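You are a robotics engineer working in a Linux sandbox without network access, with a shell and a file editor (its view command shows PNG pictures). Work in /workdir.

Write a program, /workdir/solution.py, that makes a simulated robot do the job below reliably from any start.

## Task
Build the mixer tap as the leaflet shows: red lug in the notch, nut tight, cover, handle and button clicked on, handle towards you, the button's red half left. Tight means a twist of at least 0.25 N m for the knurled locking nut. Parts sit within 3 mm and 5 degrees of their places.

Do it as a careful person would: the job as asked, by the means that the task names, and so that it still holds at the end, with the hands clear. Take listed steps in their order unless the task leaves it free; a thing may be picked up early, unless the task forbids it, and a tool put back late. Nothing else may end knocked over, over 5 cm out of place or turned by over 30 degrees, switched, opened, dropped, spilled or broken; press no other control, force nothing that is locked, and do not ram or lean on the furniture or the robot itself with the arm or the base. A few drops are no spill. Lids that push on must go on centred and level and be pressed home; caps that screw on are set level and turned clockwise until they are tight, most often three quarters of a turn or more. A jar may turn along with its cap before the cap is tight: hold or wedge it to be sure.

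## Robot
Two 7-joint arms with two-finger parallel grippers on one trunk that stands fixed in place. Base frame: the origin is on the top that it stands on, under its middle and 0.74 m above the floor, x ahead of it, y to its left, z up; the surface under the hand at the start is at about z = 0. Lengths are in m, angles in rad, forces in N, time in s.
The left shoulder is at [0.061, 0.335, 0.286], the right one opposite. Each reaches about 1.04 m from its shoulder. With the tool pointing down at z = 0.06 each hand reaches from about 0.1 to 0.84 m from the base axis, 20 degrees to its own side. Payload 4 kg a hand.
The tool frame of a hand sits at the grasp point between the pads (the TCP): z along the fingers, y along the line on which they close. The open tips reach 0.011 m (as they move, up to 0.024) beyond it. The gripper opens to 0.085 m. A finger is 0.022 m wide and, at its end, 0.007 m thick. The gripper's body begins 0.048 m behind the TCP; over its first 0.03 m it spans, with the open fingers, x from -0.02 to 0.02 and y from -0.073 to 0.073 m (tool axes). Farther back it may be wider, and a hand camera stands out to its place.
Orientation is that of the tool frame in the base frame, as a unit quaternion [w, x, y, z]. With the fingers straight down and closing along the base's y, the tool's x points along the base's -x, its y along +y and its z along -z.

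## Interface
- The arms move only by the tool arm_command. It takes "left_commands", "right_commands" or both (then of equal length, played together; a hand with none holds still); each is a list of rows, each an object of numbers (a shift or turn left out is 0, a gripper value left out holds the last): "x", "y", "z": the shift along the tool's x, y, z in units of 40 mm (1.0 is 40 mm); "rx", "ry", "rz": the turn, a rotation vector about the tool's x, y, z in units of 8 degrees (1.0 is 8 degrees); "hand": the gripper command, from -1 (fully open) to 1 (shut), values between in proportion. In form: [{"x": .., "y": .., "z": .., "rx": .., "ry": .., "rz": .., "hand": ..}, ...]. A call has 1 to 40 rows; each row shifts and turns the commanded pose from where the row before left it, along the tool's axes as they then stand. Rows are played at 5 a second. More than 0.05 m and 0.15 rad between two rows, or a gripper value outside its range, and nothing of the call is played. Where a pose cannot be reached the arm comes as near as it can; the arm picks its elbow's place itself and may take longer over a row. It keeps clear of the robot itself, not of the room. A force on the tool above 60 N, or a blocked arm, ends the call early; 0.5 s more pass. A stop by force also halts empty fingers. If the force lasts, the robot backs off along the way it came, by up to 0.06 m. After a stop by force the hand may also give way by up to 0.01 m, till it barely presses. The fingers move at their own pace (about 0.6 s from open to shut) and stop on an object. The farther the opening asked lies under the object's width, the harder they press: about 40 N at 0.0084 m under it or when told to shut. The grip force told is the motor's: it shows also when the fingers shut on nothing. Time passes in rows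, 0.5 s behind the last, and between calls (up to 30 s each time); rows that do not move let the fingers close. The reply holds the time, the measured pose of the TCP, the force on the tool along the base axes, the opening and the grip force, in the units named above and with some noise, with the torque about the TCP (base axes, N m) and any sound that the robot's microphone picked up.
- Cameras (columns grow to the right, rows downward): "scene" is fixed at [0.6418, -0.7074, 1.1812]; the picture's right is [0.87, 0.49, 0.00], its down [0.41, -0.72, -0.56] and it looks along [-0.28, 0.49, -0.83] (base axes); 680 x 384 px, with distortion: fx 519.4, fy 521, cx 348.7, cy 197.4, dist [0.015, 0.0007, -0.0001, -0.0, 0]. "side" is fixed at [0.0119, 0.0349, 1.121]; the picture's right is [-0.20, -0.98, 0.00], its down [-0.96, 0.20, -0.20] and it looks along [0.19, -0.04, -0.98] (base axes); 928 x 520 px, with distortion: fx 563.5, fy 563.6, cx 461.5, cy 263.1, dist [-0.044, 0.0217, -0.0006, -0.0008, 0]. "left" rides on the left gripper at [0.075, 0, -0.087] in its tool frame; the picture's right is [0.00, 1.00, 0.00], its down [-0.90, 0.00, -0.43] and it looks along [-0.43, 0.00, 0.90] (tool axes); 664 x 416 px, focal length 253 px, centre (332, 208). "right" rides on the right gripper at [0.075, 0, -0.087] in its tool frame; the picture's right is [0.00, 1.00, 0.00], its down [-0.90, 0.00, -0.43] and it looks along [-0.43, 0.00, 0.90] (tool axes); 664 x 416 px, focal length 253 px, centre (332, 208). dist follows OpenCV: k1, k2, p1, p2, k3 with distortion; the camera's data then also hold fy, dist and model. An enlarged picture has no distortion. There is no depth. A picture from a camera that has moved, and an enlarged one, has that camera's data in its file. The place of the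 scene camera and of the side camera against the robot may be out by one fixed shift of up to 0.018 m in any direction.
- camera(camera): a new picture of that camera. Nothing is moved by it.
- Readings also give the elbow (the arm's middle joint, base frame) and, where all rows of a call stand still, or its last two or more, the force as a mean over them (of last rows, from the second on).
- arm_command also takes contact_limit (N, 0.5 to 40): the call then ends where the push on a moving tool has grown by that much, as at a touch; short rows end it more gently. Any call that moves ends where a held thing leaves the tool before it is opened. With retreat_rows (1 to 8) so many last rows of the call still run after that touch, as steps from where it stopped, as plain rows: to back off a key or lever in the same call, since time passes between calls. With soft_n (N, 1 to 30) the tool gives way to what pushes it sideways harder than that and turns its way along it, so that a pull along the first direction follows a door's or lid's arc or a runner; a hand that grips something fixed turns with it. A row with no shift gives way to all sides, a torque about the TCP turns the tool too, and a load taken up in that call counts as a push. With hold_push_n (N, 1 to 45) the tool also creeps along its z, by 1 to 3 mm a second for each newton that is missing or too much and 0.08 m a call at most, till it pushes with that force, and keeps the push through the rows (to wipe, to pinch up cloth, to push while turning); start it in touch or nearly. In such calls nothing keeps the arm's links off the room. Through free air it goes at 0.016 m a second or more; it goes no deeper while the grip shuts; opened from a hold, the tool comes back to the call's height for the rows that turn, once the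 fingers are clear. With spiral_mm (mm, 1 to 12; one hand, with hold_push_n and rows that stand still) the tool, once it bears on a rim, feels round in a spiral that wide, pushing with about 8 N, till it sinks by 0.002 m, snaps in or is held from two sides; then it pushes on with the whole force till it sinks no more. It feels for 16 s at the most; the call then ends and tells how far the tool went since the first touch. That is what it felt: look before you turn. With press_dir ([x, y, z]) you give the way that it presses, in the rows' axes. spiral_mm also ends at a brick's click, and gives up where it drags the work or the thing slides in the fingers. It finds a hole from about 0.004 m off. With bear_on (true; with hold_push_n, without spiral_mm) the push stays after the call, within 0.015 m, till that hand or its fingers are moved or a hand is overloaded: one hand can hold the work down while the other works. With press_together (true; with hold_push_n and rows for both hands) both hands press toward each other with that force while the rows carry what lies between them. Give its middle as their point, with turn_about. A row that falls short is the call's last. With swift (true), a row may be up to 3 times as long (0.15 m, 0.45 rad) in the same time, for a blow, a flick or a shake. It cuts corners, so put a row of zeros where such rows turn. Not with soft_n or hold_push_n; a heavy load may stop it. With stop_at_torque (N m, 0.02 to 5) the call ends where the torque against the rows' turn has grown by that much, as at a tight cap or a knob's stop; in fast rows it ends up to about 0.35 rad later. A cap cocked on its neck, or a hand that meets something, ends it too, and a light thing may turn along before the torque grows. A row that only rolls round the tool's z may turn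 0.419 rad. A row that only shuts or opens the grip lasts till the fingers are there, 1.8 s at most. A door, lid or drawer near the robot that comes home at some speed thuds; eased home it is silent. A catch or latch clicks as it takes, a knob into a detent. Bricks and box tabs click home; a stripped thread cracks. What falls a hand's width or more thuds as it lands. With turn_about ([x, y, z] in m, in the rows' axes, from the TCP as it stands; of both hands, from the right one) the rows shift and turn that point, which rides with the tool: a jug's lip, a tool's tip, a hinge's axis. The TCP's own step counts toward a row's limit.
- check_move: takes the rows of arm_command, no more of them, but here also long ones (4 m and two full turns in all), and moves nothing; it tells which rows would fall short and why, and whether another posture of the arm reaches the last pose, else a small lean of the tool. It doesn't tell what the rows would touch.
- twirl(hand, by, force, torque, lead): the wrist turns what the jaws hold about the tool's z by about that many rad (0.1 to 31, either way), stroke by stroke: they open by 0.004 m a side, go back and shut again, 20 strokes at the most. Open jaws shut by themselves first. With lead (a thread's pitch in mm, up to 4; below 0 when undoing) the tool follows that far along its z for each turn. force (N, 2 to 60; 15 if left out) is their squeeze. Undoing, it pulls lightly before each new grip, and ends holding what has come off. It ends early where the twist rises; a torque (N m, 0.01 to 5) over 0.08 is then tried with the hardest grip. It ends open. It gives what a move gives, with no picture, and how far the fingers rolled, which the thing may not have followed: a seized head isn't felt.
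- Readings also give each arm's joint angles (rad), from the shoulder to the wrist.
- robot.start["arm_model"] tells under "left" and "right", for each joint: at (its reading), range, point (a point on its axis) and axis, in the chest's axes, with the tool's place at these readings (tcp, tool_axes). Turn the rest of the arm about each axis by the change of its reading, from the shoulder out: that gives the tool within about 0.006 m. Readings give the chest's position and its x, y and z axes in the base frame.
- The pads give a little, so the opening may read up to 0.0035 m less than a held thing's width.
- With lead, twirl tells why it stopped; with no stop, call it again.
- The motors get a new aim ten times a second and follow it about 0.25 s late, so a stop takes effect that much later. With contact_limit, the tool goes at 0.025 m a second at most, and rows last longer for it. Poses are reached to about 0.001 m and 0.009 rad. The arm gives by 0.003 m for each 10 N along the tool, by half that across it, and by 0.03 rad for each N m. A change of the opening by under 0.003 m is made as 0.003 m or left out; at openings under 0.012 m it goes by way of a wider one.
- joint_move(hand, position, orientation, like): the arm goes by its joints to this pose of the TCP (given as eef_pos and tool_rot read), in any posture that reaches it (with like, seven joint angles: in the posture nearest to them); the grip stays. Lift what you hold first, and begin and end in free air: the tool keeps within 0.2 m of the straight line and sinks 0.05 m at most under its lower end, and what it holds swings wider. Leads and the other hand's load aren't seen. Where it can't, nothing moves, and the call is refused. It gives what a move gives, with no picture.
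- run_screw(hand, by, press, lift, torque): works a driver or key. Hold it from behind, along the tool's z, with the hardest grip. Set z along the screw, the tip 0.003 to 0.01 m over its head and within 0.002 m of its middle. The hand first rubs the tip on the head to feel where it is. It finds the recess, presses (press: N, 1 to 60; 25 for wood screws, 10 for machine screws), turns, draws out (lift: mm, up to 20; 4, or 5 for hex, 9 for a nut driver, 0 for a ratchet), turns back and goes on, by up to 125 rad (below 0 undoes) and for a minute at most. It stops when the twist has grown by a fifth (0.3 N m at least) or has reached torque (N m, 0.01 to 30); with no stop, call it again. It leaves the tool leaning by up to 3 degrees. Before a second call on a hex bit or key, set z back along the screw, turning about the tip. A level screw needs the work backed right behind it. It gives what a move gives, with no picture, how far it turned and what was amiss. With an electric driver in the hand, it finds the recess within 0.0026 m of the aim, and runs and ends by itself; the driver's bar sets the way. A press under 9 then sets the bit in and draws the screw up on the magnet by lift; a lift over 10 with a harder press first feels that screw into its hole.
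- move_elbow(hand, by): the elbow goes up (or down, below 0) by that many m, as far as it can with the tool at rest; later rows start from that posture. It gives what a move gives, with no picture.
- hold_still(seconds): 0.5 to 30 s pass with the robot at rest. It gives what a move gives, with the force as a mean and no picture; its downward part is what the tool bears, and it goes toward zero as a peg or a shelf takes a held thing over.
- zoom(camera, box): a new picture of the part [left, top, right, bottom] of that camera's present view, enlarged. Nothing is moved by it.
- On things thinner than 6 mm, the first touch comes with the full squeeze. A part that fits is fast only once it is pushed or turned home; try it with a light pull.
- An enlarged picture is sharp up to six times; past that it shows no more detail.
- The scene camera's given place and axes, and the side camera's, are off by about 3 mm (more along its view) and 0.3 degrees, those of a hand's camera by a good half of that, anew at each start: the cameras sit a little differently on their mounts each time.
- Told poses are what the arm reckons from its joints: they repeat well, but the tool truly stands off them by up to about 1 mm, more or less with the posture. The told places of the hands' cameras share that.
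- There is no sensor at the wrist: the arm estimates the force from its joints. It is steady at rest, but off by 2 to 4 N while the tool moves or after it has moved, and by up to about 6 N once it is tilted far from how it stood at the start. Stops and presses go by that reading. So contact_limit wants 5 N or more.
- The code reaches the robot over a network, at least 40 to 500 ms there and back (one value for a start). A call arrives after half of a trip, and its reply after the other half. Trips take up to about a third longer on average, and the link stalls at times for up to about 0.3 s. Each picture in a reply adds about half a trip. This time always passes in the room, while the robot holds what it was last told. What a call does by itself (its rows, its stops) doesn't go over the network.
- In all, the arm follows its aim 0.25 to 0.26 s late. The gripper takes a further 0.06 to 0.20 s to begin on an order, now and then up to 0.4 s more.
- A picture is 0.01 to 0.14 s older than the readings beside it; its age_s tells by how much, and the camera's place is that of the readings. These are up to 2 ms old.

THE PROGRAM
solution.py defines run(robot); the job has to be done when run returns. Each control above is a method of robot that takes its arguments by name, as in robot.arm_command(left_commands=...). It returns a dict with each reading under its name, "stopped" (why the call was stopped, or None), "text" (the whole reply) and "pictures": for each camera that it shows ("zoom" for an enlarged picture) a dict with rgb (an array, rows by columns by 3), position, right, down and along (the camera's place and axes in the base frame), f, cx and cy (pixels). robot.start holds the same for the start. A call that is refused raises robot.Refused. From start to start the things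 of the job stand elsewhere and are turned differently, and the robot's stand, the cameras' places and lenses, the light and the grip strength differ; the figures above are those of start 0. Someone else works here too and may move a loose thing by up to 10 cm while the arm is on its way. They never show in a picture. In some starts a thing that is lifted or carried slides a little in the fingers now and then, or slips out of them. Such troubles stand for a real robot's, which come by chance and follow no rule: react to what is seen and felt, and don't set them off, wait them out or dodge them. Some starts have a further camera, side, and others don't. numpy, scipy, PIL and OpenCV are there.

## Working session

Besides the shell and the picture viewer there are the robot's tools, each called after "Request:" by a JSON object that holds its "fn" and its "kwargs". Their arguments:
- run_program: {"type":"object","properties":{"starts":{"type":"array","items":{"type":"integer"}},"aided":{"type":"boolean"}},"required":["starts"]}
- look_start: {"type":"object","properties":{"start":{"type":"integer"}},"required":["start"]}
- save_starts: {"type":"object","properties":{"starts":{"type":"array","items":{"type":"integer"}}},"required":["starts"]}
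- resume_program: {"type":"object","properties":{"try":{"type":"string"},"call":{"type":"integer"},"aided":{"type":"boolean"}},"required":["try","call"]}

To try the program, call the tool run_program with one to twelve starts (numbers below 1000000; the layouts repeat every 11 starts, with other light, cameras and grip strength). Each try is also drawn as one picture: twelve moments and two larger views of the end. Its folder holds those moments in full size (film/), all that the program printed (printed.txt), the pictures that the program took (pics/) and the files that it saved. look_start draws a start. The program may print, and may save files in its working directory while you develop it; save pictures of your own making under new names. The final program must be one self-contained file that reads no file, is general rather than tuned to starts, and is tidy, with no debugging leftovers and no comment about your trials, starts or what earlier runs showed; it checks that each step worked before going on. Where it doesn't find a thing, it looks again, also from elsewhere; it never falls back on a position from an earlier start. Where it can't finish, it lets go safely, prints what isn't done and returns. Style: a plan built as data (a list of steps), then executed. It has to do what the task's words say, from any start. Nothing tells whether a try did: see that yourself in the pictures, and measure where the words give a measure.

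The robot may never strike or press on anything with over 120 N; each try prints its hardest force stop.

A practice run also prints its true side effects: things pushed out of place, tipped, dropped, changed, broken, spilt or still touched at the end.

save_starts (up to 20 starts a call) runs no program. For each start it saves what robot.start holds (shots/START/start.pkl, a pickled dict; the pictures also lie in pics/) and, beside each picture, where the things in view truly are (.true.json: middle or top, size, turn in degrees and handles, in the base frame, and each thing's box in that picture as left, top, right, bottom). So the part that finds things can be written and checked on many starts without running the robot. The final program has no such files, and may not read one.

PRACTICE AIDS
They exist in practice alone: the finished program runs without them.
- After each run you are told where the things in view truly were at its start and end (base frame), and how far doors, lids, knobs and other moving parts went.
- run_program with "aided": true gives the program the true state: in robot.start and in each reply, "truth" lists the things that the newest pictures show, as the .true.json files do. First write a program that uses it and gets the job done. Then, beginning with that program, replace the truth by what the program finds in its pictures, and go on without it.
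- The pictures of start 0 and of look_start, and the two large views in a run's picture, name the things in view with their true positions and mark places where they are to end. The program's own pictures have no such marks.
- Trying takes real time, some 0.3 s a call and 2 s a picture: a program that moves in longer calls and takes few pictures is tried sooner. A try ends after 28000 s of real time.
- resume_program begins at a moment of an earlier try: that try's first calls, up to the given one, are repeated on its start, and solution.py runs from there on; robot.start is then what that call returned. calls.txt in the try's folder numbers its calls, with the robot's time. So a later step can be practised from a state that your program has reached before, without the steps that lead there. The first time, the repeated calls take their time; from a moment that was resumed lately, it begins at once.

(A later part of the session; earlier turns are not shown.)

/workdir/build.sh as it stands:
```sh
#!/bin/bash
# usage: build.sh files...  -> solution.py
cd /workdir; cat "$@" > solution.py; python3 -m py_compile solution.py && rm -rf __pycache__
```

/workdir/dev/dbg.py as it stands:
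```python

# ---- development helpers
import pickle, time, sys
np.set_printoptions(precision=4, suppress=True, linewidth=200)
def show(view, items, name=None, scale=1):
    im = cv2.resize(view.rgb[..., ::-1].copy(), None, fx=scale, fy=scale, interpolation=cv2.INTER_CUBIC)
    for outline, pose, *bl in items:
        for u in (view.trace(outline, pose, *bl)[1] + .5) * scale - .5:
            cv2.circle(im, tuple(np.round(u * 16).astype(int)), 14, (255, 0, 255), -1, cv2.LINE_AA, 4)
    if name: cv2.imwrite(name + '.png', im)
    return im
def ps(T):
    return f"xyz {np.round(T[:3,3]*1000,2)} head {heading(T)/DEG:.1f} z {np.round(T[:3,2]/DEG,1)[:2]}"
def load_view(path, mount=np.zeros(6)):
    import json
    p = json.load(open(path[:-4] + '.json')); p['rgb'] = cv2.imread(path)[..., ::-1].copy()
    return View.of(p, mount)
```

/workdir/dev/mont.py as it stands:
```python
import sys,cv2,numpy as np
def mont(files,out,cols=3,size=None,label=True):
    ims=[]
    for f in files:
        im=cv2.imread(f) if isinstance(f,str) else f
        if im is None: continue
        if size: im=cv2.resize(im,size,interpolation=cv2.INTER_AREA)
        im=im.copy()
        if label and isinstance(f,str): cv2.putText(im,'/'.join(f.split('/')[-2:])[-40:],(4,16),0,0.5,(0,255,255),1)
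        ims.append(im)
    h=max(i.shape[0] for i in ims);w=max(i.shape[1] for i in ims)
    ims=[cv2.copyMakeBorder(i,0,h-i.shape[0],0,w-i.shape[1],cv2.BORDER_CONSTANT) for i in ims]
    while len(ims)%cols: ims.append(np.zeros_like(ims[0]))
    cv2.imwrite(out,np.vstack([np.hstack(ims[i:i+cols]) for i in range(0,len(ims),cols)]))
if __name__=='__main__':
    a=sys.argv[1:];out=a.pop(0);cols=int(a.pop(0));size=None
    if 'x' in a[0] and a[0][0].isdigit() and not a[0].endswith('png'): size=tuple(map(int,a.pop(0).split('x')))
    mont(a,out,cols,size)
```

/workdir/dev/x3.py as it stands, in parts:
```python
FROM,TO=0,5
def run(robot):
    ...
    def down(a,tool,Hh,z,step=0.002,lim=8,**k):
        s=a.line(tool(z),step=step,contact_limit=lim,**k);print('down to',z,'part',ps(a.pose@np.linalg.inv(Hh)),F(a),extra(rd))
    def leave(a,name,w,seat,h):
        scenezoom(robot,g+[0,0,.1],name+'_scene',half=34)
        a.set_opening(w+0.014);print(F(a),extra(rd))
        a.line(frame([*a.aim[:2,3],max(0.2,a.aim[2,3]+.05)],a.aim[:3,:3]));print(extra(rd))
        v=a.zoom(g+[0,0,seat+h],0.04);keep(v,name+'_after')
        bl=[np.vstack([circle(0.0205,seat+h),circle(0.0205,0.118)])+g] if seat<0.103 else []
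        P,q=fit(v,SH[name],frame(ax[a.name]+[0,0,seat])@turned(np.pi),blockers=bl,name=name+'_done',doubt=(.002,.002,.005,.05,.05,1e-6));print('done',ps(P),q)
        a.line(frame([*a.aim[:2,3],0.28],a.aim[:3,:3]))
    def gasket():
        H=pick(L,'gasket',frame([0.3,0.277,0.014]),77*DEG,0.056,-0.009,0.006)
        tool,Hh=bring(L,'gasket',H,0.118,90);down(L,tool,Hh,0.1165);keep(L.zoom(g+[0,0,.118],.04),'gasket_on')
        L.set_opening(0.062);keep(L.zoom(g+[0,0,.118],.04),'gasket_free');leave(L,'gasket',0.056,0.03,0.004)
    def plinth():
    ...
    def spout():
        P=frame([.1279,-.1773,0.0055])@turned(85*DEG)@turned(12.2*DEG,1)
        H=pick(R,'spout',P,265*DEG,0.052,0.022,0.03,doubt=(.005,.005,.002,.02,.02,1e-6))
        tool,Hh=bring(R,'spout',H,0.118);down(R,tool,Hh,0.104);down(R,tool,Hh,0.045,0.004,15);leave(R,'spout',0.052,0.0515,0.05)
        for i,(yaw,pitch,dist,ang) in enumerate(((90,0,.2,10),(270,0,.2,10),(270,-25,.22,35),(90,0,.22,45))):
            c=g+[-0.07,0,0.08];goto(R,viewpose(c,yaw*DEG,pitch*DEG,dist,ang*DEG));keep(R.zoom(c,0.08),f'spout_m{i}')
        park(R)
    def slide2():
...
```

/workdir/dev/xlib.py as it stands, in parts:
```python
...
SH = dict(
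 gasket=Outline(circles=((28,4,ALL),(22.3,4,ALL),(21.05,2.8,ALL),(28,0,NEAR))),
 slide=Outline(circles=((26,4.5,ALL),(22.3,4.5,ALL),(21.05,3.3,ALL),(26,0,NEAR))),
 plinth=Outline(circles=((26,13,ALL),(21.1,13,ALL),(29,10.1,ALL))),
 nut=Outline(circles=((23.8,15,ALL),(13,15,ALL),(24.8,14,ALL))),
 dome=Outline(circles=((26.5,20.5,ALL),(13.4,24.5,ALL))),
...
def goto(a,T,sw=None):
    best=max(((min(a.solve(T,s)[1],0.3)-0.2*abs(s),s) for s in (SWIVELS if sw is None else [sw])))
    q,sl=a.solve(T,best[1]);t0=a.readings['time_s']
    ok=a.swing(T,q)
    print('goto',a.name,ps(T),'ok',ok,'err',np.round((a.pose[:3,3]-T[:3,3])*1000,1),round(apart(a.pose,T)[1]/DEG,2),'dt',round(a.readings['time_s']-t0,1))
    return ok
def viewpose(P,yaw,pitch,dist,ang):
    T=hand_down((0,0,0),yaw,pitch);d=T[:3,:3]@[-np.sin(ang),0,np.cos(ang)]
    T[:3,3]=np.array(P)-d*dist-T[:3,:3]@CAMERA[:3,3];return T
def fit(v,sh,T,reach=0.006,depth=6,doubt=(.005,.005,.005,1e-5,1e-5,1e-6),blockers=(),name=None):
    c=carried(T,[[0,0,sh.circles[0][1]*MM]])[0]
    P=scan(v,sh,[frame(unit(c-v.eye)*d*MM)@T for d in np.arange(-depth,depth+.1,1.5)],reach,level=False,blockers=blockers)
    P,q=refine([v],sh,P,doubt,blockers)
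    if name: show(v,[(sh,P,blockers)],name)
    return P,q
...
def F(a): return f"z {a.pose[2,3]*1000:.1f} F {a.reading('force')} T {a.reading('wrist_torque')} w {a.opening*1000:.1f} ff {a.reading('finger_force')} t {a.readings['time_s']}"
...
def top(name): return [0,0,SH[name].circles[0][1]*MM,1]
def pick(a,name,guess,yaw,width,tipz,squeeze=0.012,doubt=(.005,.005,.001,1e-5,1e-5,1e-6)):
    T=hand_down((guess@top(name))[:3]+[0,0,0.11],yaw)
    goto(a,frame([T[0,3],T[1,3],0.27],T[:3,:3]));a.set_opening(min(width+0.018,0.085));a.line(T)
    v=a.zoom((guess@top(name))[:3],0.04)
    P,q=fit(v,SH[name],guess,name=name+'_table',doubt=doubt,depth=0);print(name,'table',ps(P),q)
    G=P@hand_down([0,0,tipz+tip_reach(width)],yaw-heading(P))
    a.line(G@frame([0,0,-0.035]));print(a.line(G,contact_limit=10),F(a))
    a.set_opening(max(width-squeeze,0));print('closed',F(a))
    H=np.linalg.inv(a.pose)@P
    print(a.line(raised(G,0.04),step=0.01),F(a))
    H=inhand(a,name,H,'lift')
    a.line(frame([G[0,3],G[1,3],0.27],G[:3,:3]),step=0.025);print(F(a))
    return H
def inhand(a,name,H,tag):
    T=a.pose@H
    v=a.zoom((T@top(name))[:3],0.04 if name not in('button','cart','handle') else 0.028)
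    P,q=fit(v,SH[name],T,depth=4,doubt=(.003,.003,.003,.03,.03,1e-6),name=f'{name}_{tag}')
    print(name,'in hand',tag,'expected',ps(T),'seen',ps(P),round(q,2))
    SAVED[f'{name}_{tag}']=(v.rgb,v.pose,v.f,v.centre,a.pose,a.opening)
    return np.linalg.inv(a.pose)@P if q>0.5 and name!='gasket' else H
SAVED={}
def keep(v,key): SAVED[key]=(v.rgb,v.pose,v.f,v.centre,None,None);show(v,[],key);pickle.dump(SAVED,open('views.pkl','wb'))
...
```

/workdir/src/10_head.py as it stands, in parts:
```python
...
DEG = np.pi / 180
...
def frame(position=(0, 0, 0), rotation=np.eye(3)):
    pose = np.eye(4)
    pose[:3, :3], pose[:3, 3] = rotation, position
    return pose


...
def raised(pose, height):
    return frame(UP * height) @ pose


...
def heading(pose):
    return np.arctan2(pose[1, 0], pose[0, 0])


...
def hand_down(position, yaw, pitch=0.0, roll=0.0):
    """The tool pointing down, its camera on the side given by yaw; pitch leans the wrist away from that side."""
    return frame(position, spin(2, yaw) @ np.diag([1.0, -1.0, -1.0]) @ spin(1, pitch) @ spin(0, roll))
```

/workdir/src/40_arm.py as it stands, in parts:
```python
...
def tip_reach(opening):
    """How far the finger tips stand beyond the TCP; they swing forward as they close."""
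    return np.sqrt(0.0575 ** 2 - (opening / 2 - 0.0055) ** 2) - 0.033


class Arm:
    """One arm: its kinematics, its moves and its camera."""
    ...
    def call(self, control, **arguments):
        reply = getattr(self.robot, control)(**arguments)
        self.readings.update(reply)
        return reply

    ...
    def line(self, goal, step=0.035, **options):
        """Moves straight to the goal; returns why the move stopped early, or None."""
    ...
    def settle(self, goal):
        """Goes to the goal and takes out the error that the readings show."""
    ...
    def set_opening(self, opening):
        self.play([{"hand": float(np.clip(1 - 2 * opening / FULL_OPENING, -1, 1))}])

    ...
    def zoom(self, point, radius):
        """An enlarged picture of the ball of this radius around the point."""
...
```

View /workdir/my/m.png

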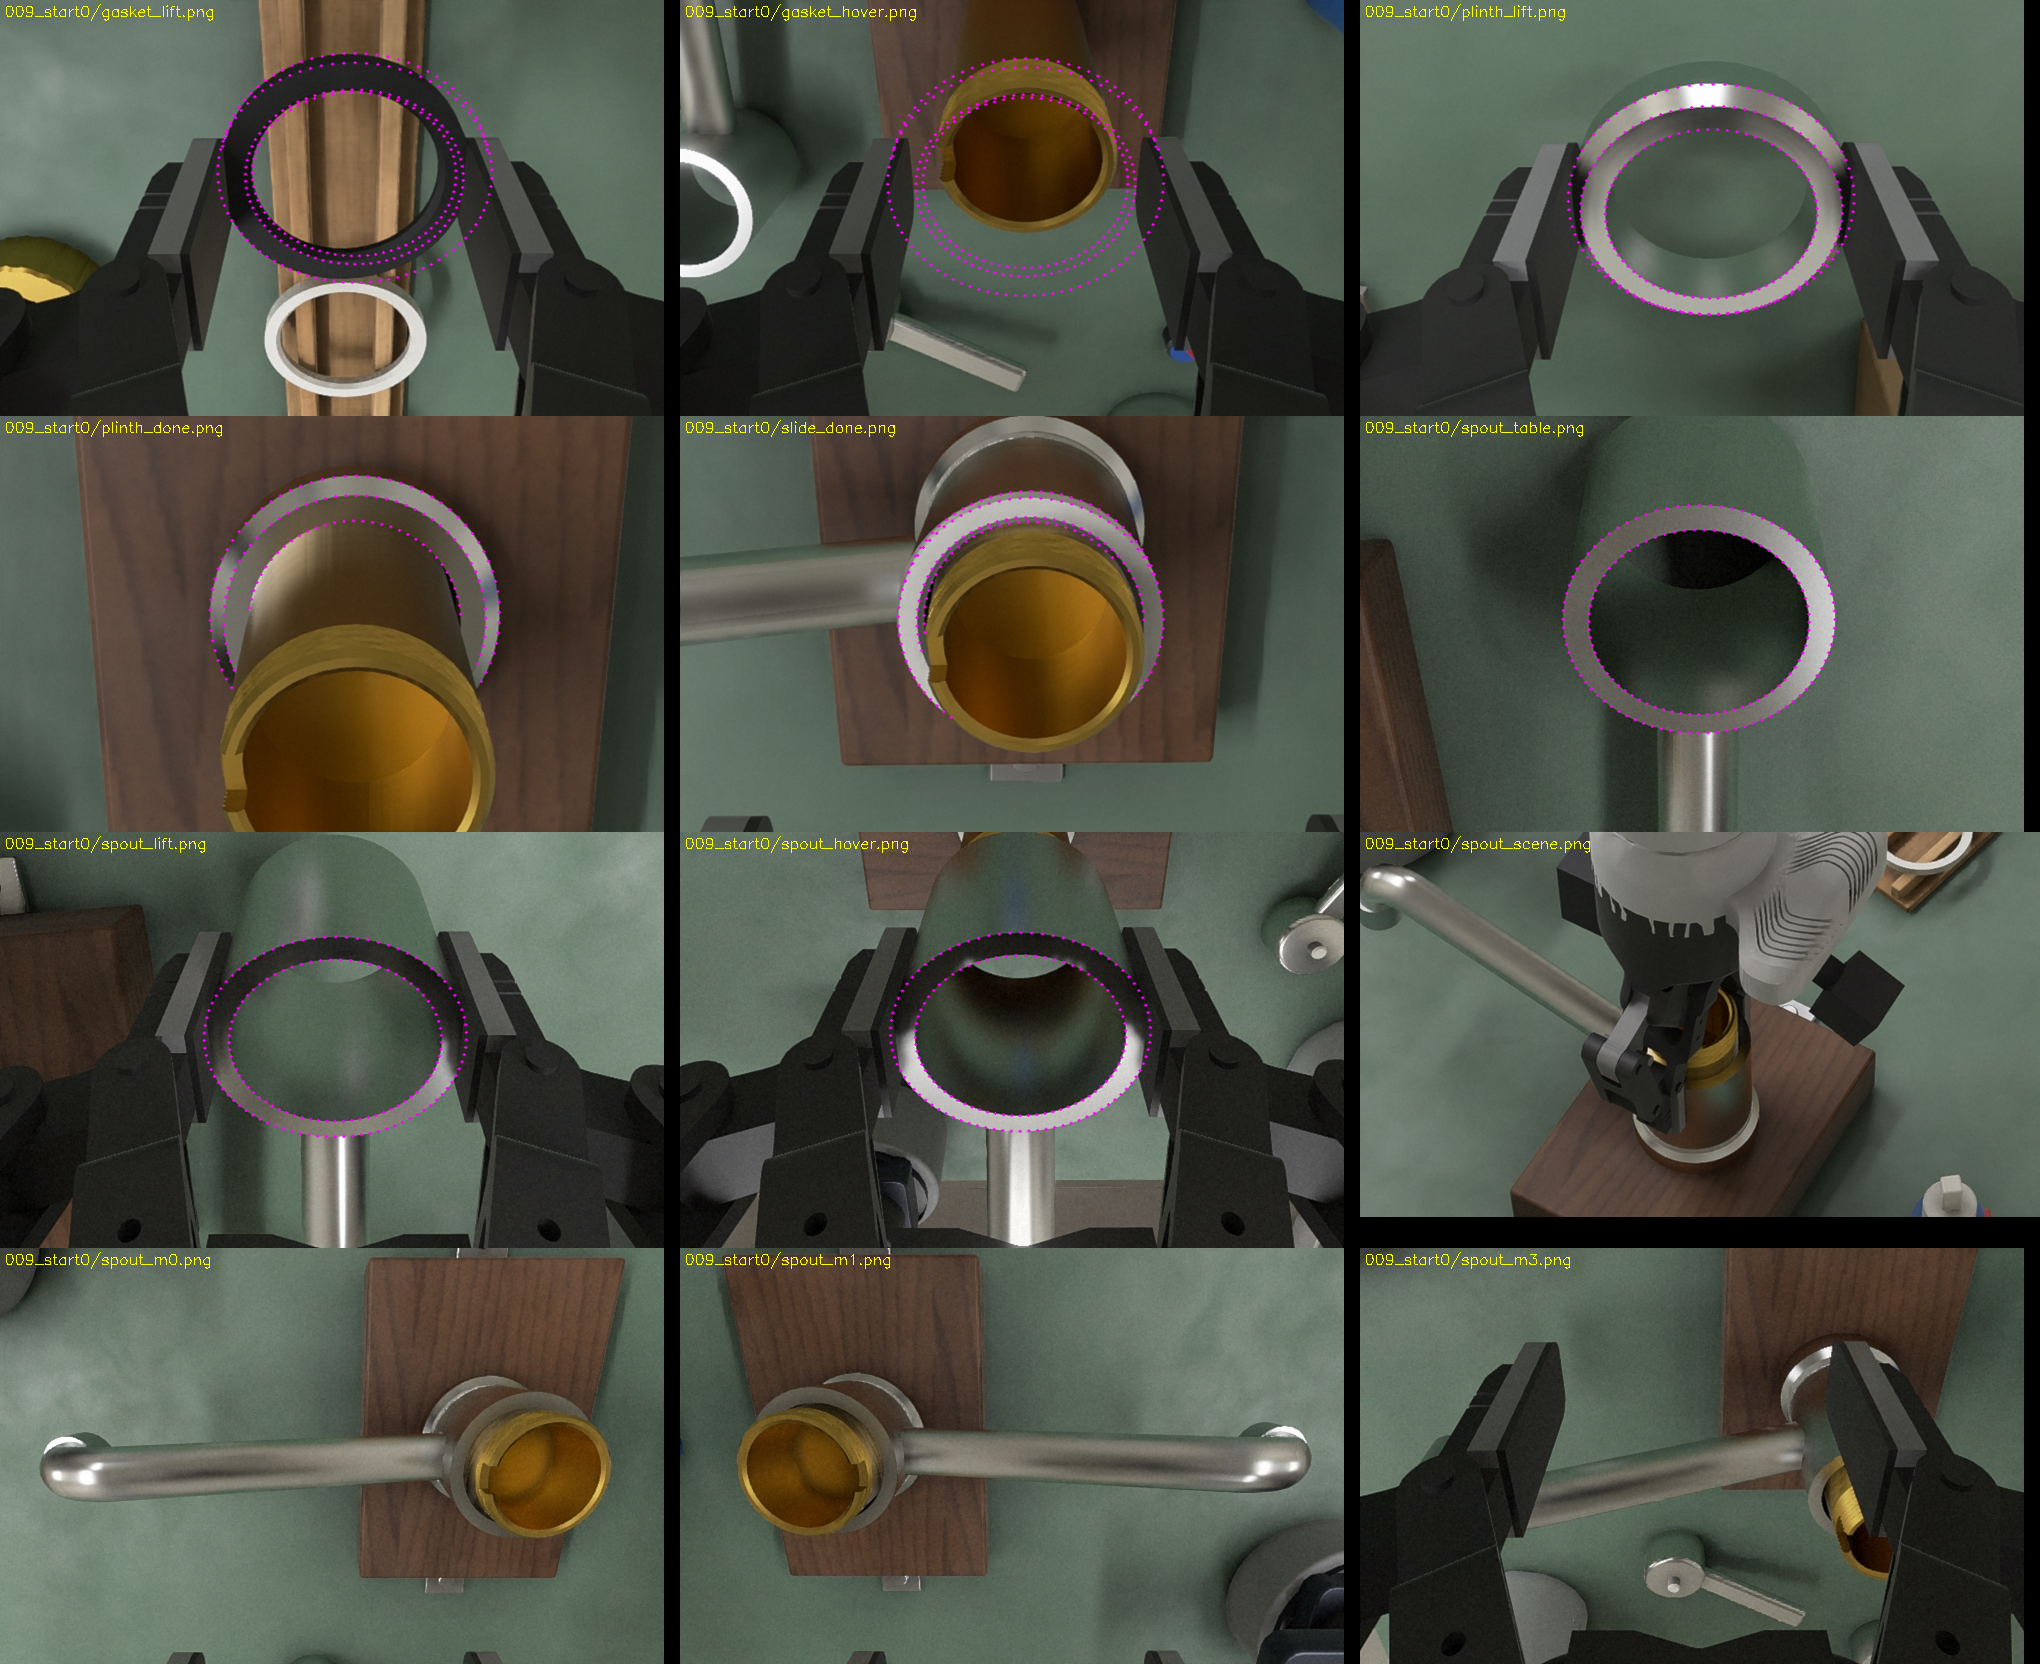

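```bash
cd /workdir; grep -n " 87\.\| 86\.\| 88\." runs/009_start0/calls.txt; cat > dev/x4.py <<'EOF'
def tr(rd,name): return [t['centre'] for t in rd.get('truth',[]) if name in t['name']]
def run(robot):
    rd=dict(robot.start);robot.start['arm_model']=pickle.load(open('/workdir/shots/0/start.pkl','rb'))['arm_model']
    L=Arm(robot,'left',rd);R=Arm(robot,'right',rd);ax,L.mount,R.mount=pickle.load(open('/workdir/my/state.pkl','rb'))
    a=L;P=frame([0.3,0.277,0.014]);yaw=77*DEG
    goto(a,hand_down([0.3,0.277,0.25],yaw))
    for k,(mode,w) in enumerate((('od',0.040),('od',0.030),('wall',0.003),('wall',0.0))):
        a.line(hand_down(P[:3,3]+[0,0,0.11],yaw))
        v=a.zoom(P[:3,3]+[0,0,.004],0.05);P,q=fit(v,SH['gasket'],P,reach=.015,depth=0,doubt=(.005,.005,.0005,1e-5,1e-5,1e-6));print(mode,w,ps(P),q)
        if mode=='od': a.set_opening(0.07);G=hand_down((P@[0,0,-0.007+tip_reach(w),1])[:3],yaw)
        else: a.set_opening(0.022);G=hand_down((P@[0,0,0.0005+tip_reach(0.01),1])[:3],yaw)@frame([0,0.023,0])
        a.line(raised(G,0.02));print(a.line(G,contact_limit=8),F(a));a.settle(G)
        a.set_opening(w);print('closed',F(a));keep(a.zoom(P[:3,3]+[0,0,.004],0.04),f'g{k}_0')
        a.line(raised(G,0.02),step=0.01)
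        for j in range(1,3):
            keep(a.zoom(P[:3,3]+[0,0,.024],0.04),f'g{k}_{j}');r=a.call('camera',camera='scene');print(F(a),tr(r,'gasket'));a.call('hold_still',seconds=5)
        a.line(raised(G,0.001),contact_limit=8);a.set_opening(0.07 if mode=='od' else 0.022);a.line(raised(G,0.04))
EOF
./build.sh src/10_head.py src/20_vision.py src/40_arm.py dev/dbg.py dev/xlib.py dev/x4.py
```

```text
20:20 87.3 s arm_command
```

Request:
{"fn": "resume_program", "kwargs": {"try": "runs/009_start0", "call": 20, "aided": true}}

```text
start 0: the program ran to its end; ended at 213 s after 84 calls; force stops 0; side effects: none; picture: runs/010_start0/film.png
truly, at the start (base frame, m): base gasket middle [0.3, 0.277, 0.016], turned -103.0 degrees; plinth ring middle [0.454, 0.182, 0.007], turned -124.0 degrees; slide ring middle [0.281, 0.193, 0.016], turned -103.0 degrees; swivel spout middle [0.135, -0.094, 0.025], turned 175.0 degrees; slide ring middle [0.262, 0.109, 0.016], turned -103.0 degrees; valve cartridge middle [0.385, -0.094, 0.036], turned 128.0 degrees; knurled locking nut middle [0.179, 0.221, 0.008], turned -7.0 degrees; dome cover middle [0.334, -0.371, 0.012], turned 140.0 degrees; tap handle middle [0.205, -0.274, 0.017], turned 72.0 degrees; hot and cold button middle [0.342, -0.294, 0.006], turned -140.0 degrees; tap carton middle [0.63, 0.37, 0.035], turned -86.0 degrees; mixer tap leaflet middle [0.596, -0.152, 0.133], turned -97.0 degrees; ring rest middle [0.281, 0.193, 0.007], turned -103.0 degrees
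truly, at the end (base frame, m): base gasket middle [0.298, 0.275, 0.016], turned -97.0 degrees; plinth ring middle [0.454, 0.182, 0.007], turned -124.0 degrees; slide ring middle [0.292, 0.191, 0.016], turned -105.0 degrees; swivel spout middle [0.135, -0.094, 0.025], turned 175.0 degrees; slide ring middle [0.253, 0.111, 0.016], turned -105.0 degrees; valve cartridge middle [0.385, -0.094, 0.036], turned 128.0 degrees; knurled locking nut middle [0.179, 0.221, 0.008], turned -7.0 degrees; dome cover middle [0.334, -0.371, 0.012], turned 140.0 degrees; tap handle middle [0.205, -0.274, 0.017], turned 72.0 degrees; hot and cold button middle [0.342, -0.294, 0.006], turned -140.0 degrees; ring rest middle [0.282, 0.194, 0.007], turned -104.0 degrees; tap carton middle [0.63, 0.37, 0.035], turned -86.0 degrees; prop block middle [0.225, -0.423, 0.017], turned -90.0 degrees
goto left xyz [300. 277. 250.] head 77.0 z [0. 0.] ok True err [-0.2  0.1 -0.2] 0.26 dt 11.1
od 0.04 xyz [299.34 275.64  13.84] head 0.0 z [-0.  0.] 0.8349816111244167
None z 29.5 F [-0.9 -2.1  1.1] T [ 0.3  -0.14  0.15] w 70.4 ff 0.0 t 104.5
closed z 29.8 F [-0.6 -2.2  0.6] T [ 0.3  -0.18  0.11] w 41.2 ff 1.0 t 109.6
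z 49.4 F [-1.1 -1.6 -1.8] T [ 0.19 -0.09  0.12] w 40.7 ff 2.0 t 111.2 [[0.299, 0.277, 0.016]]
z 49.5 F [-1.1 -1.8 -1.6] T [ 0.23 -0.09  0.12] w 40.5 ff 0.0 t 117.7 [[0.299, 0.277, 0.016]]
od 0.03 xyz [298.29 275.6   13.74] head 0.0 z [-0.  0.] 0.8396883095347969
None z 30.6 F [-0.3 -1.  -0.3] T [ 0.2  -0.03  0.13] w 70.4 ff 0.0 t 133.2
closed z 31.0 F [ 0.  -1.5  0. ] T [ 0.27 -0.1   0.08] w 32.1 ff 18.0 t 138.5
z 50.9 F [ 0.1 -0.7 -1.6] T [ 0.18 -0.11  0.14] w 32.1 ff 18.1 t 140.0 [[0.299, 0.277, 0.035]]
z 50.8 F [ 1.3 -0.7 -1.6] T [0.15 0.1  0.16] w 29.3 ff 6.8 t 146.4 [[0.299, 0.277, 0.032]]
wall 0.003 xyz [296.85 276.71  13.65] head 0.0 z [-0.  0.] 0.8311419930360777
None z 38.4 F [ 1.5 -0.5 -0.4] T [0.14 0.15 0.1 ] w 22.0 ff 0.0 t 162.3
closed z 38.5 F [ 0.9  0.4 -0.1] T [0.01 0.12 0.05] w 9.2 ff 29.0 t 166.4
z 58.8 F [-0.2 -0.4 -1.1] T [ 0.18 -0.07  0.1 ] w 9.2 ff 29.5 t 168.1 [[0.297, 0.276, 0.036]]
z 58.5 F [-0.3 -0.3 -1.2] T [ 0.18 -0.08  0.1 ] w 9.2 ff 29.0 t 174.5 [[0.297, 0.276, 0.036]]
wall 0.0 xyz [296.9  275.16  13.76] head 0.0 z [-0.  0.] 0.8544410980661965
None z 38.7 F [-1.  -2.   0.1] T [ 0.22 -0.13  0.12] w 22.0 ff 0.1 t 189.8
closed z 39.0 F [-0.2 -2.9  0.5] T [ 0.32 -0.04  0.1 ] w 9.2 ff 39.2 t 194.8
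z 58.8 F [ 0.8  0.7 -1.8] T [-0.08  0.07  0.02] w 9.2 ff 40.3 t 196.5 [[0.297, 0.275, 0.036]]
z 58.6 F [ 0.8  0.6 -1.8] T [-0.07  0.07  0.02] w 9.2 ff 40.3 t 202.9 [[0.297, 0.275, 0.036]]
```

```bash
cd /workdir; R=runs/010_start0; python3 dev/mont.py my/m.png 3 $R/g0_?.png $R/g1_?.png $R/g2_?.png
```

```text
(no output)
```

View /workdir/my/m.png

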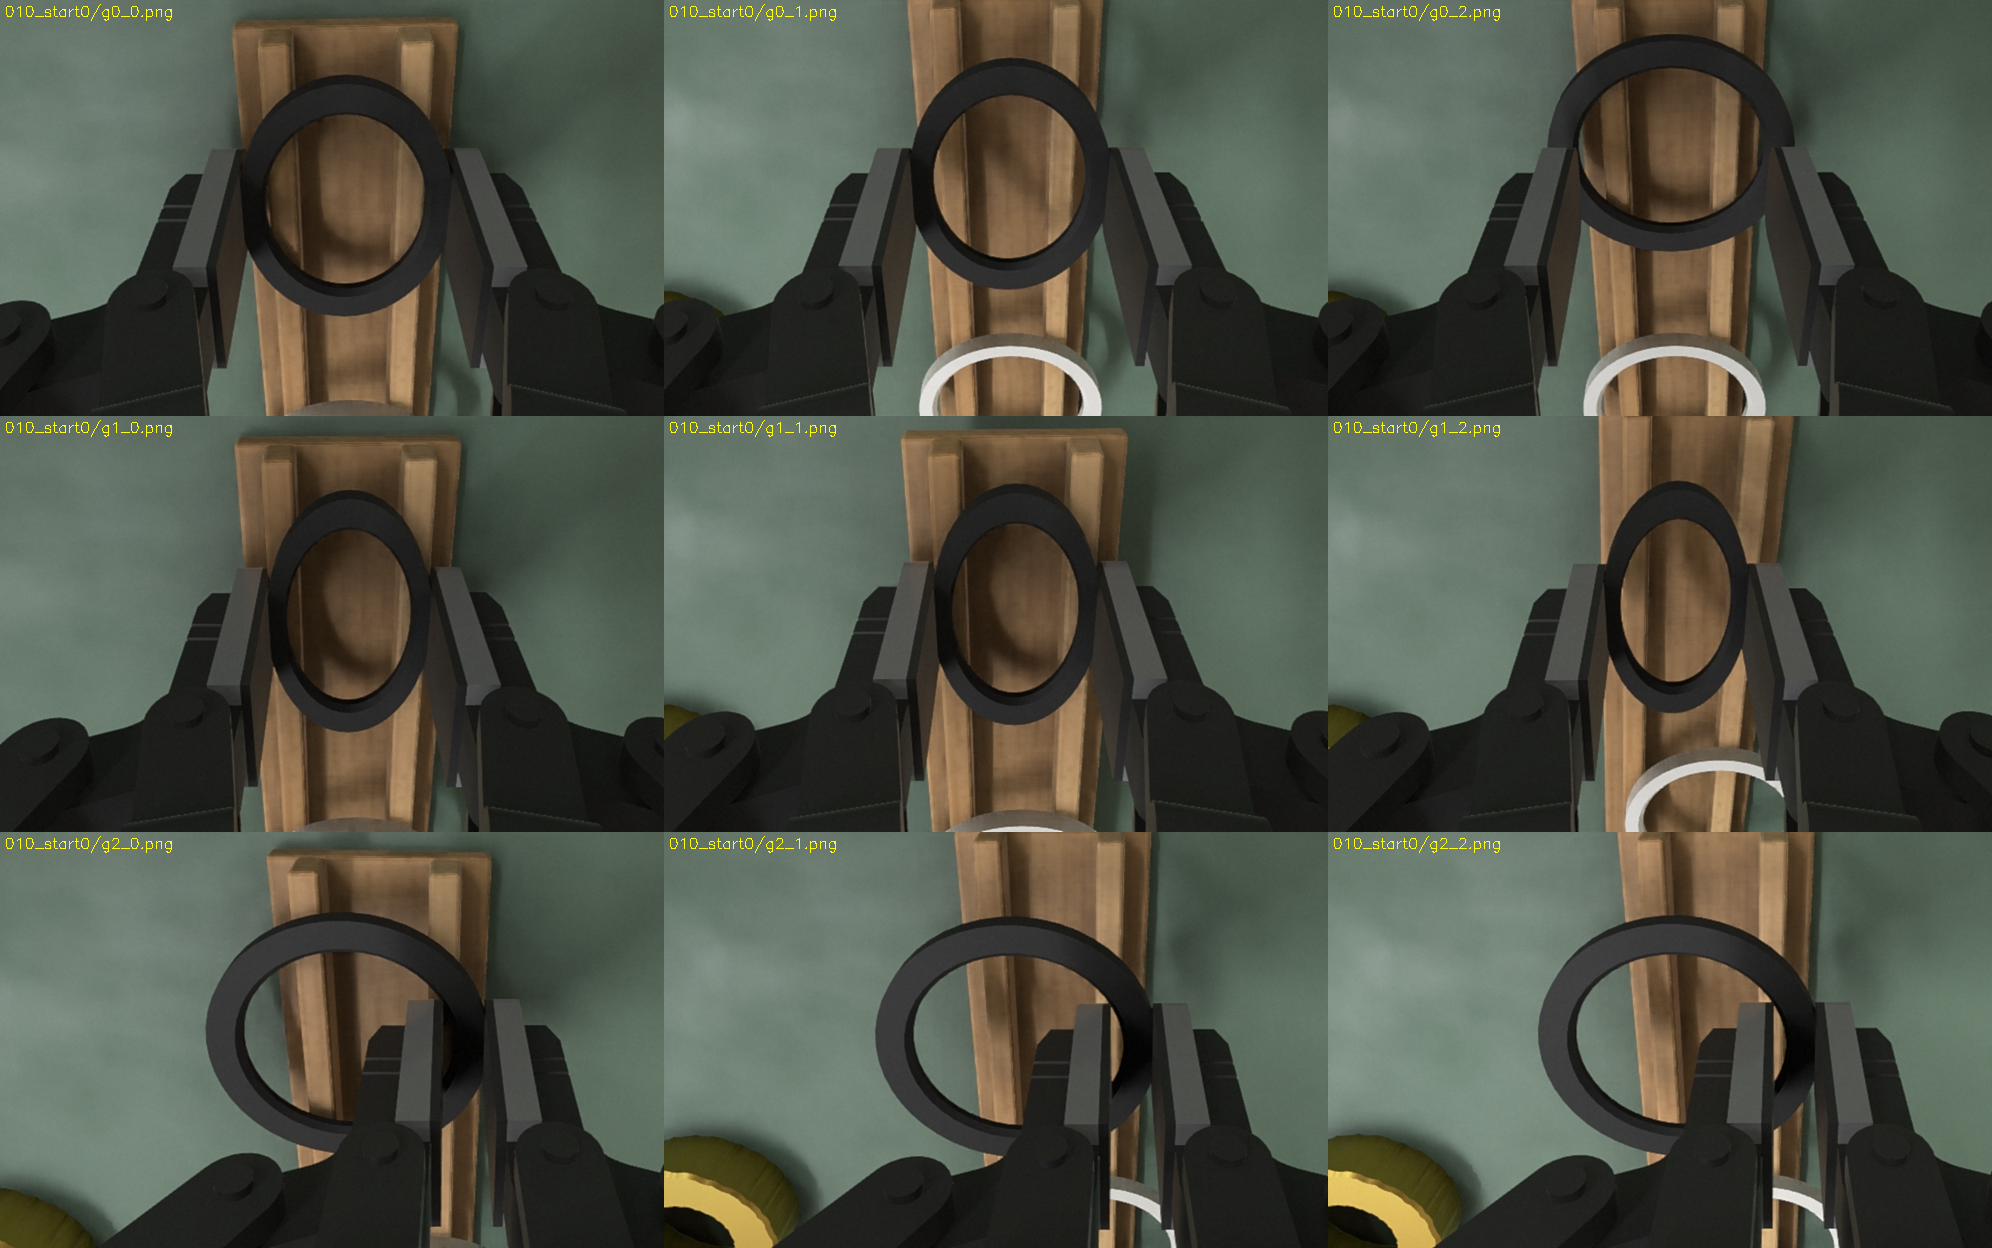

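```bash
cd /workdir; python3 - <<'EOF'
s=open('dev/xlib.py').read()
s=s.replace("squeeze=0.012,doubt","squeeze=0.012,side=0,doubt")
s=s.replace("yaw-heading(P))\n","yaw-heading(P))@frame([0,side,0])\n")
s=s.replace("a.set_opening(min(width+0.018,0.085))","a.set_opening(min(width+(0.012 if side else 0.018),0.085))")
s=s.replace("if q>0.5 and name!='gasket' else H","if q>0.5 else H")
open('dev/xlib.py','w').write(s)
s=open('dev/x3.py').read()
s=s.replace("FROM,TO=0,5","FROM,TO=-1,10")
s=s.replace("77*DEG,0.056,-0.009,0.006)","77*DEG,0.010,0.0005,0.012,0.023)")
s=s.replace("L.set_opening(0.062);keep(L.zoom(g+[0,0,.118],.04),'gasket_free');leave(L,'gasket',0.056,0.03,0.004)","L.set_opening(0.018);keep(L.zoom(g+[0,0,.118],.04),'gasket_free');leave(L,'gasket',0.004,0.03,0.004)")
s=s.replace("down(R,tool,Hh,0.045,0.004,15)","down(R,tool,Hh,0.049,0.004,15)")
s=s.replace("        for i,(yaw,pitch,dist,ang) in enumerate(((90,0,.2,10),(270,0,.2,10),(270,-25,.22,35),(90,0,.22,45))):\n            c=g+[-0.07,0,0.08];goto(R,viewpose(c,yaw*DEG,pitch*DEG,dist,ang*DEG));keep(R.zoom(c,0.08),f'spout_m{i}')\n","")
open('dev/x3.py','w').write(s)
EOF
./build.sh src/10_head.py src/20_vision.py src/40_arm.py dev/dbg.py dev/xlib.py dev/x3.py
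```

```text
(no output)
```

Request:
{"fn": "resume_program", "kwargs": {"try": "runs/009_start0", "call": 20, "aided": true}}

```text
start 0: the program ran to its end; ended at 616 s after 284 calls; force stops 0; side effects: none; picture: runs/011_start0/film.png
truly, at the start (base frame, m): base gasket middle [0.3, 0.277, 0.016], turned -103.0 degrees; plinth ring middle [0.454, 0.182, 0.007], turned -124.0 degrees; slide ring middle [0.281, 0.193, 0.016], turned -103.0 degrees; swivel spout middle [0.135, -0.094, 0.025], turned 175.0 degrees; slide ring middle [0.262, 0.109, 0.016], turned -103.0 degrees; valve cartridge middle [0.385, -0.094, 0.036], turned 128.0 degrees; knurled locking nut middle [0.179, 0.221, 0.008], turned -7.0 degrees; dome cover middle [0.334, -0.371, 0.012], turned 140.0 degrees; tap handle middle [0.205, -0.274, 0.017], turned 72.0 degrees; hot and cold button middle [0.342, -0.294, 0.006], turned -140.0 degrees; tap carton middle [0.63, 0.37, 0.035], turned -86.0 degrees; mixer tap leaflet middle [0.596, -0.152, 0.133], turned -97.0 degrees; ring rest middle [0.281, 0.193, 0.007], turned -103.0 degrees
truly, at the end (base frame, m): base gasket middle [0.312, 0.299, 0.013], turned -173.0 degrees; plinth ring middle [0.255, -0.1, 0.037], turned 152.0 degrees; slide ring middle [0.255, -0.101, 0.046], turned -91.0 degrees; swivel spout middle [0.177, -0.101, 0.082], turned -90.0 degrees; slide ring middle [0.255, -0.1, 0.101], turned -90.0 degrees; valve cartridge middle [0.255, -0.1, 0.123], turned -98.0 degrees; knurled locking nut middle [0.179, 0.221, 0.008], turned -7.0 degrees; dome cover middle [0.255, -0.099, 0.124], turned 140.0 degrees; tap handle middle [0.205, -0.274, 0.017], turned 72.0 degrees; hot and cold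 button middle [0.257, -0.1, 0.163], turned -90.0 degrees; prop block middle [0.225, -0.423, 0.017], turned -90.0 degrees; ring rest middle [0.281, 0.193, 0.007], turned -103.0 degrees
5 -2.4] T [-0.09  0.09 -0.08] w 28.0 ff 0.2 t 527.3
goto right xyz [253.06 -96.66 350.71] head 0.1 z [-0.1  0.3] ok True err [-0.1  0.1  0.1] 0.13 dt 10.5
handle in hand hover expected xyz [ 255.5  -100.02  162.21] head -180.0 z [ 0.  -0.1] seen xyz [ 258.46 -105.86  156.07] head -180.0 z [-0. -0.] 0.17
z 324.5 F [-0.5  0.5 -0.1] T [-0.05  0.08  0.07] w 28.0 ff 0.1 t 542.9
down to 0.125 part xyz [255.   -99.82 124.51] head -180.0 z [ 0.  -0.1] z 295.0 F [-0.2  0.1  0.2] T [-0.1  -0.08  0.16] w 28.0 ff 0.2 t 549.6  | 
down to 0.125 part xyz [255.   -99.72 124.71] head -180.0 z [ 0.  -0.1] z 295.2 F [-0.1  0.1  0.3] T [-0.08 -0.06  0.16] w 28.0 ff 0.0 t 550.5  | 
z 295.2 F [-0.1  0.1  0.3] T [-0.09 -0.07  0.15] w 54.0 ff 0.0 t 552.6  | 
 | 
done xyz [259.9  -99.13 125.62] head -180.0 z [-1.9  0.2] 0.2454090607790151
===== 9 button 555.3
goto right xyz [ 342.3 -293.8  270. ] head 129.8 z [0. 0.] ok True err [0.2 0.1 0.4] 0.4 dt 9.6
button table xyz [ 342.19 -293.75    0.47] head 39.8 z [-0. -0.] 0.8711895096168027
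None z 26.6 F [ 0.5 -0.3 -0.2] T [-0.1   0.07  0.04] w 37.9 ff 0.0 t 571.4
closed z 26.5 F [ 0.7 -0.1 -0.5] T [-0.09  0.09  0.06] w 20.0 ff 39.8 t 572.7
None z 66.8 F [-0.9 -0.6 -2.1] T [ 0.13 -0.05  0.  ] w 20.0 ff 39.5 t 574.2
button in hand lift expected xyz [ 342.16 -292.88   40.77] head 39.8 z [ 0.1 -0.2] seen xyz [ 342.47 -293.19   40.71] head 39.8 z [ 0.3 -0.5] 0.67
z 270.1 F [ 0.1 -1.6 -2. ] T [ 0.28 -0.01 -0.02] w 20.0 ff 39.5 t 577.3
goto right xyz [ 255.06 -100.65  270.  ] head -179.9 z [ 0.4 -0.1] ok True err [-0.3  0.4 -0.1] 0.28 dt 2.7
button in hand hover expected xyz [ 255.25 -100.18  181.01] head 89.9 z [-0.2  0.2] seen xyz [ 254.49 -100.47  181.93] head 89.9 z [1.1 0.2] 0.59
z 198.4 F [0.7 0.4 0. ] T [-0.07  0.02  0.18] w 20.0 ff 39.9 t 589.2
down to 0.155 part xyz [ 255.4  -100.12  159.53] head 89.7 z [ 0.2 -0.1] z 184.7 F [-0.1 -0.3  0.4] T [0.02 0.02 0.13] w 20.0 ff 40.1 t 593.6  | stopped in row 18 (right hand): the force on the tool changed by as much as was asked; the commanded pose now lies on the row's line, as far along as the tool got
down to 0.155 part xyz [256.4  -99.82 159.03] head 90.1 z [-0.3  0.1] z 184.2 F [-0.8 -1.1  8.7] T [-0.08 -0.03  0.06] w 20.0 ff 40.1 t 595.3  | 
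z 184.2 F [0.6 0.3 0. ] T [0.05 0.07 0.09] w 33.6 ff 0.0 t 597.7  | 
 | 
done xyz [257.81 -99.79 157.94] head -180.0 z [-1.9  0.7] 0.7731390089871649
goto right xyz [ 300. -450.  350.] head 180.0 z [0. 0.] ok True err [ 0.   0.3 -0.1] 0.16 dt 15.1
```

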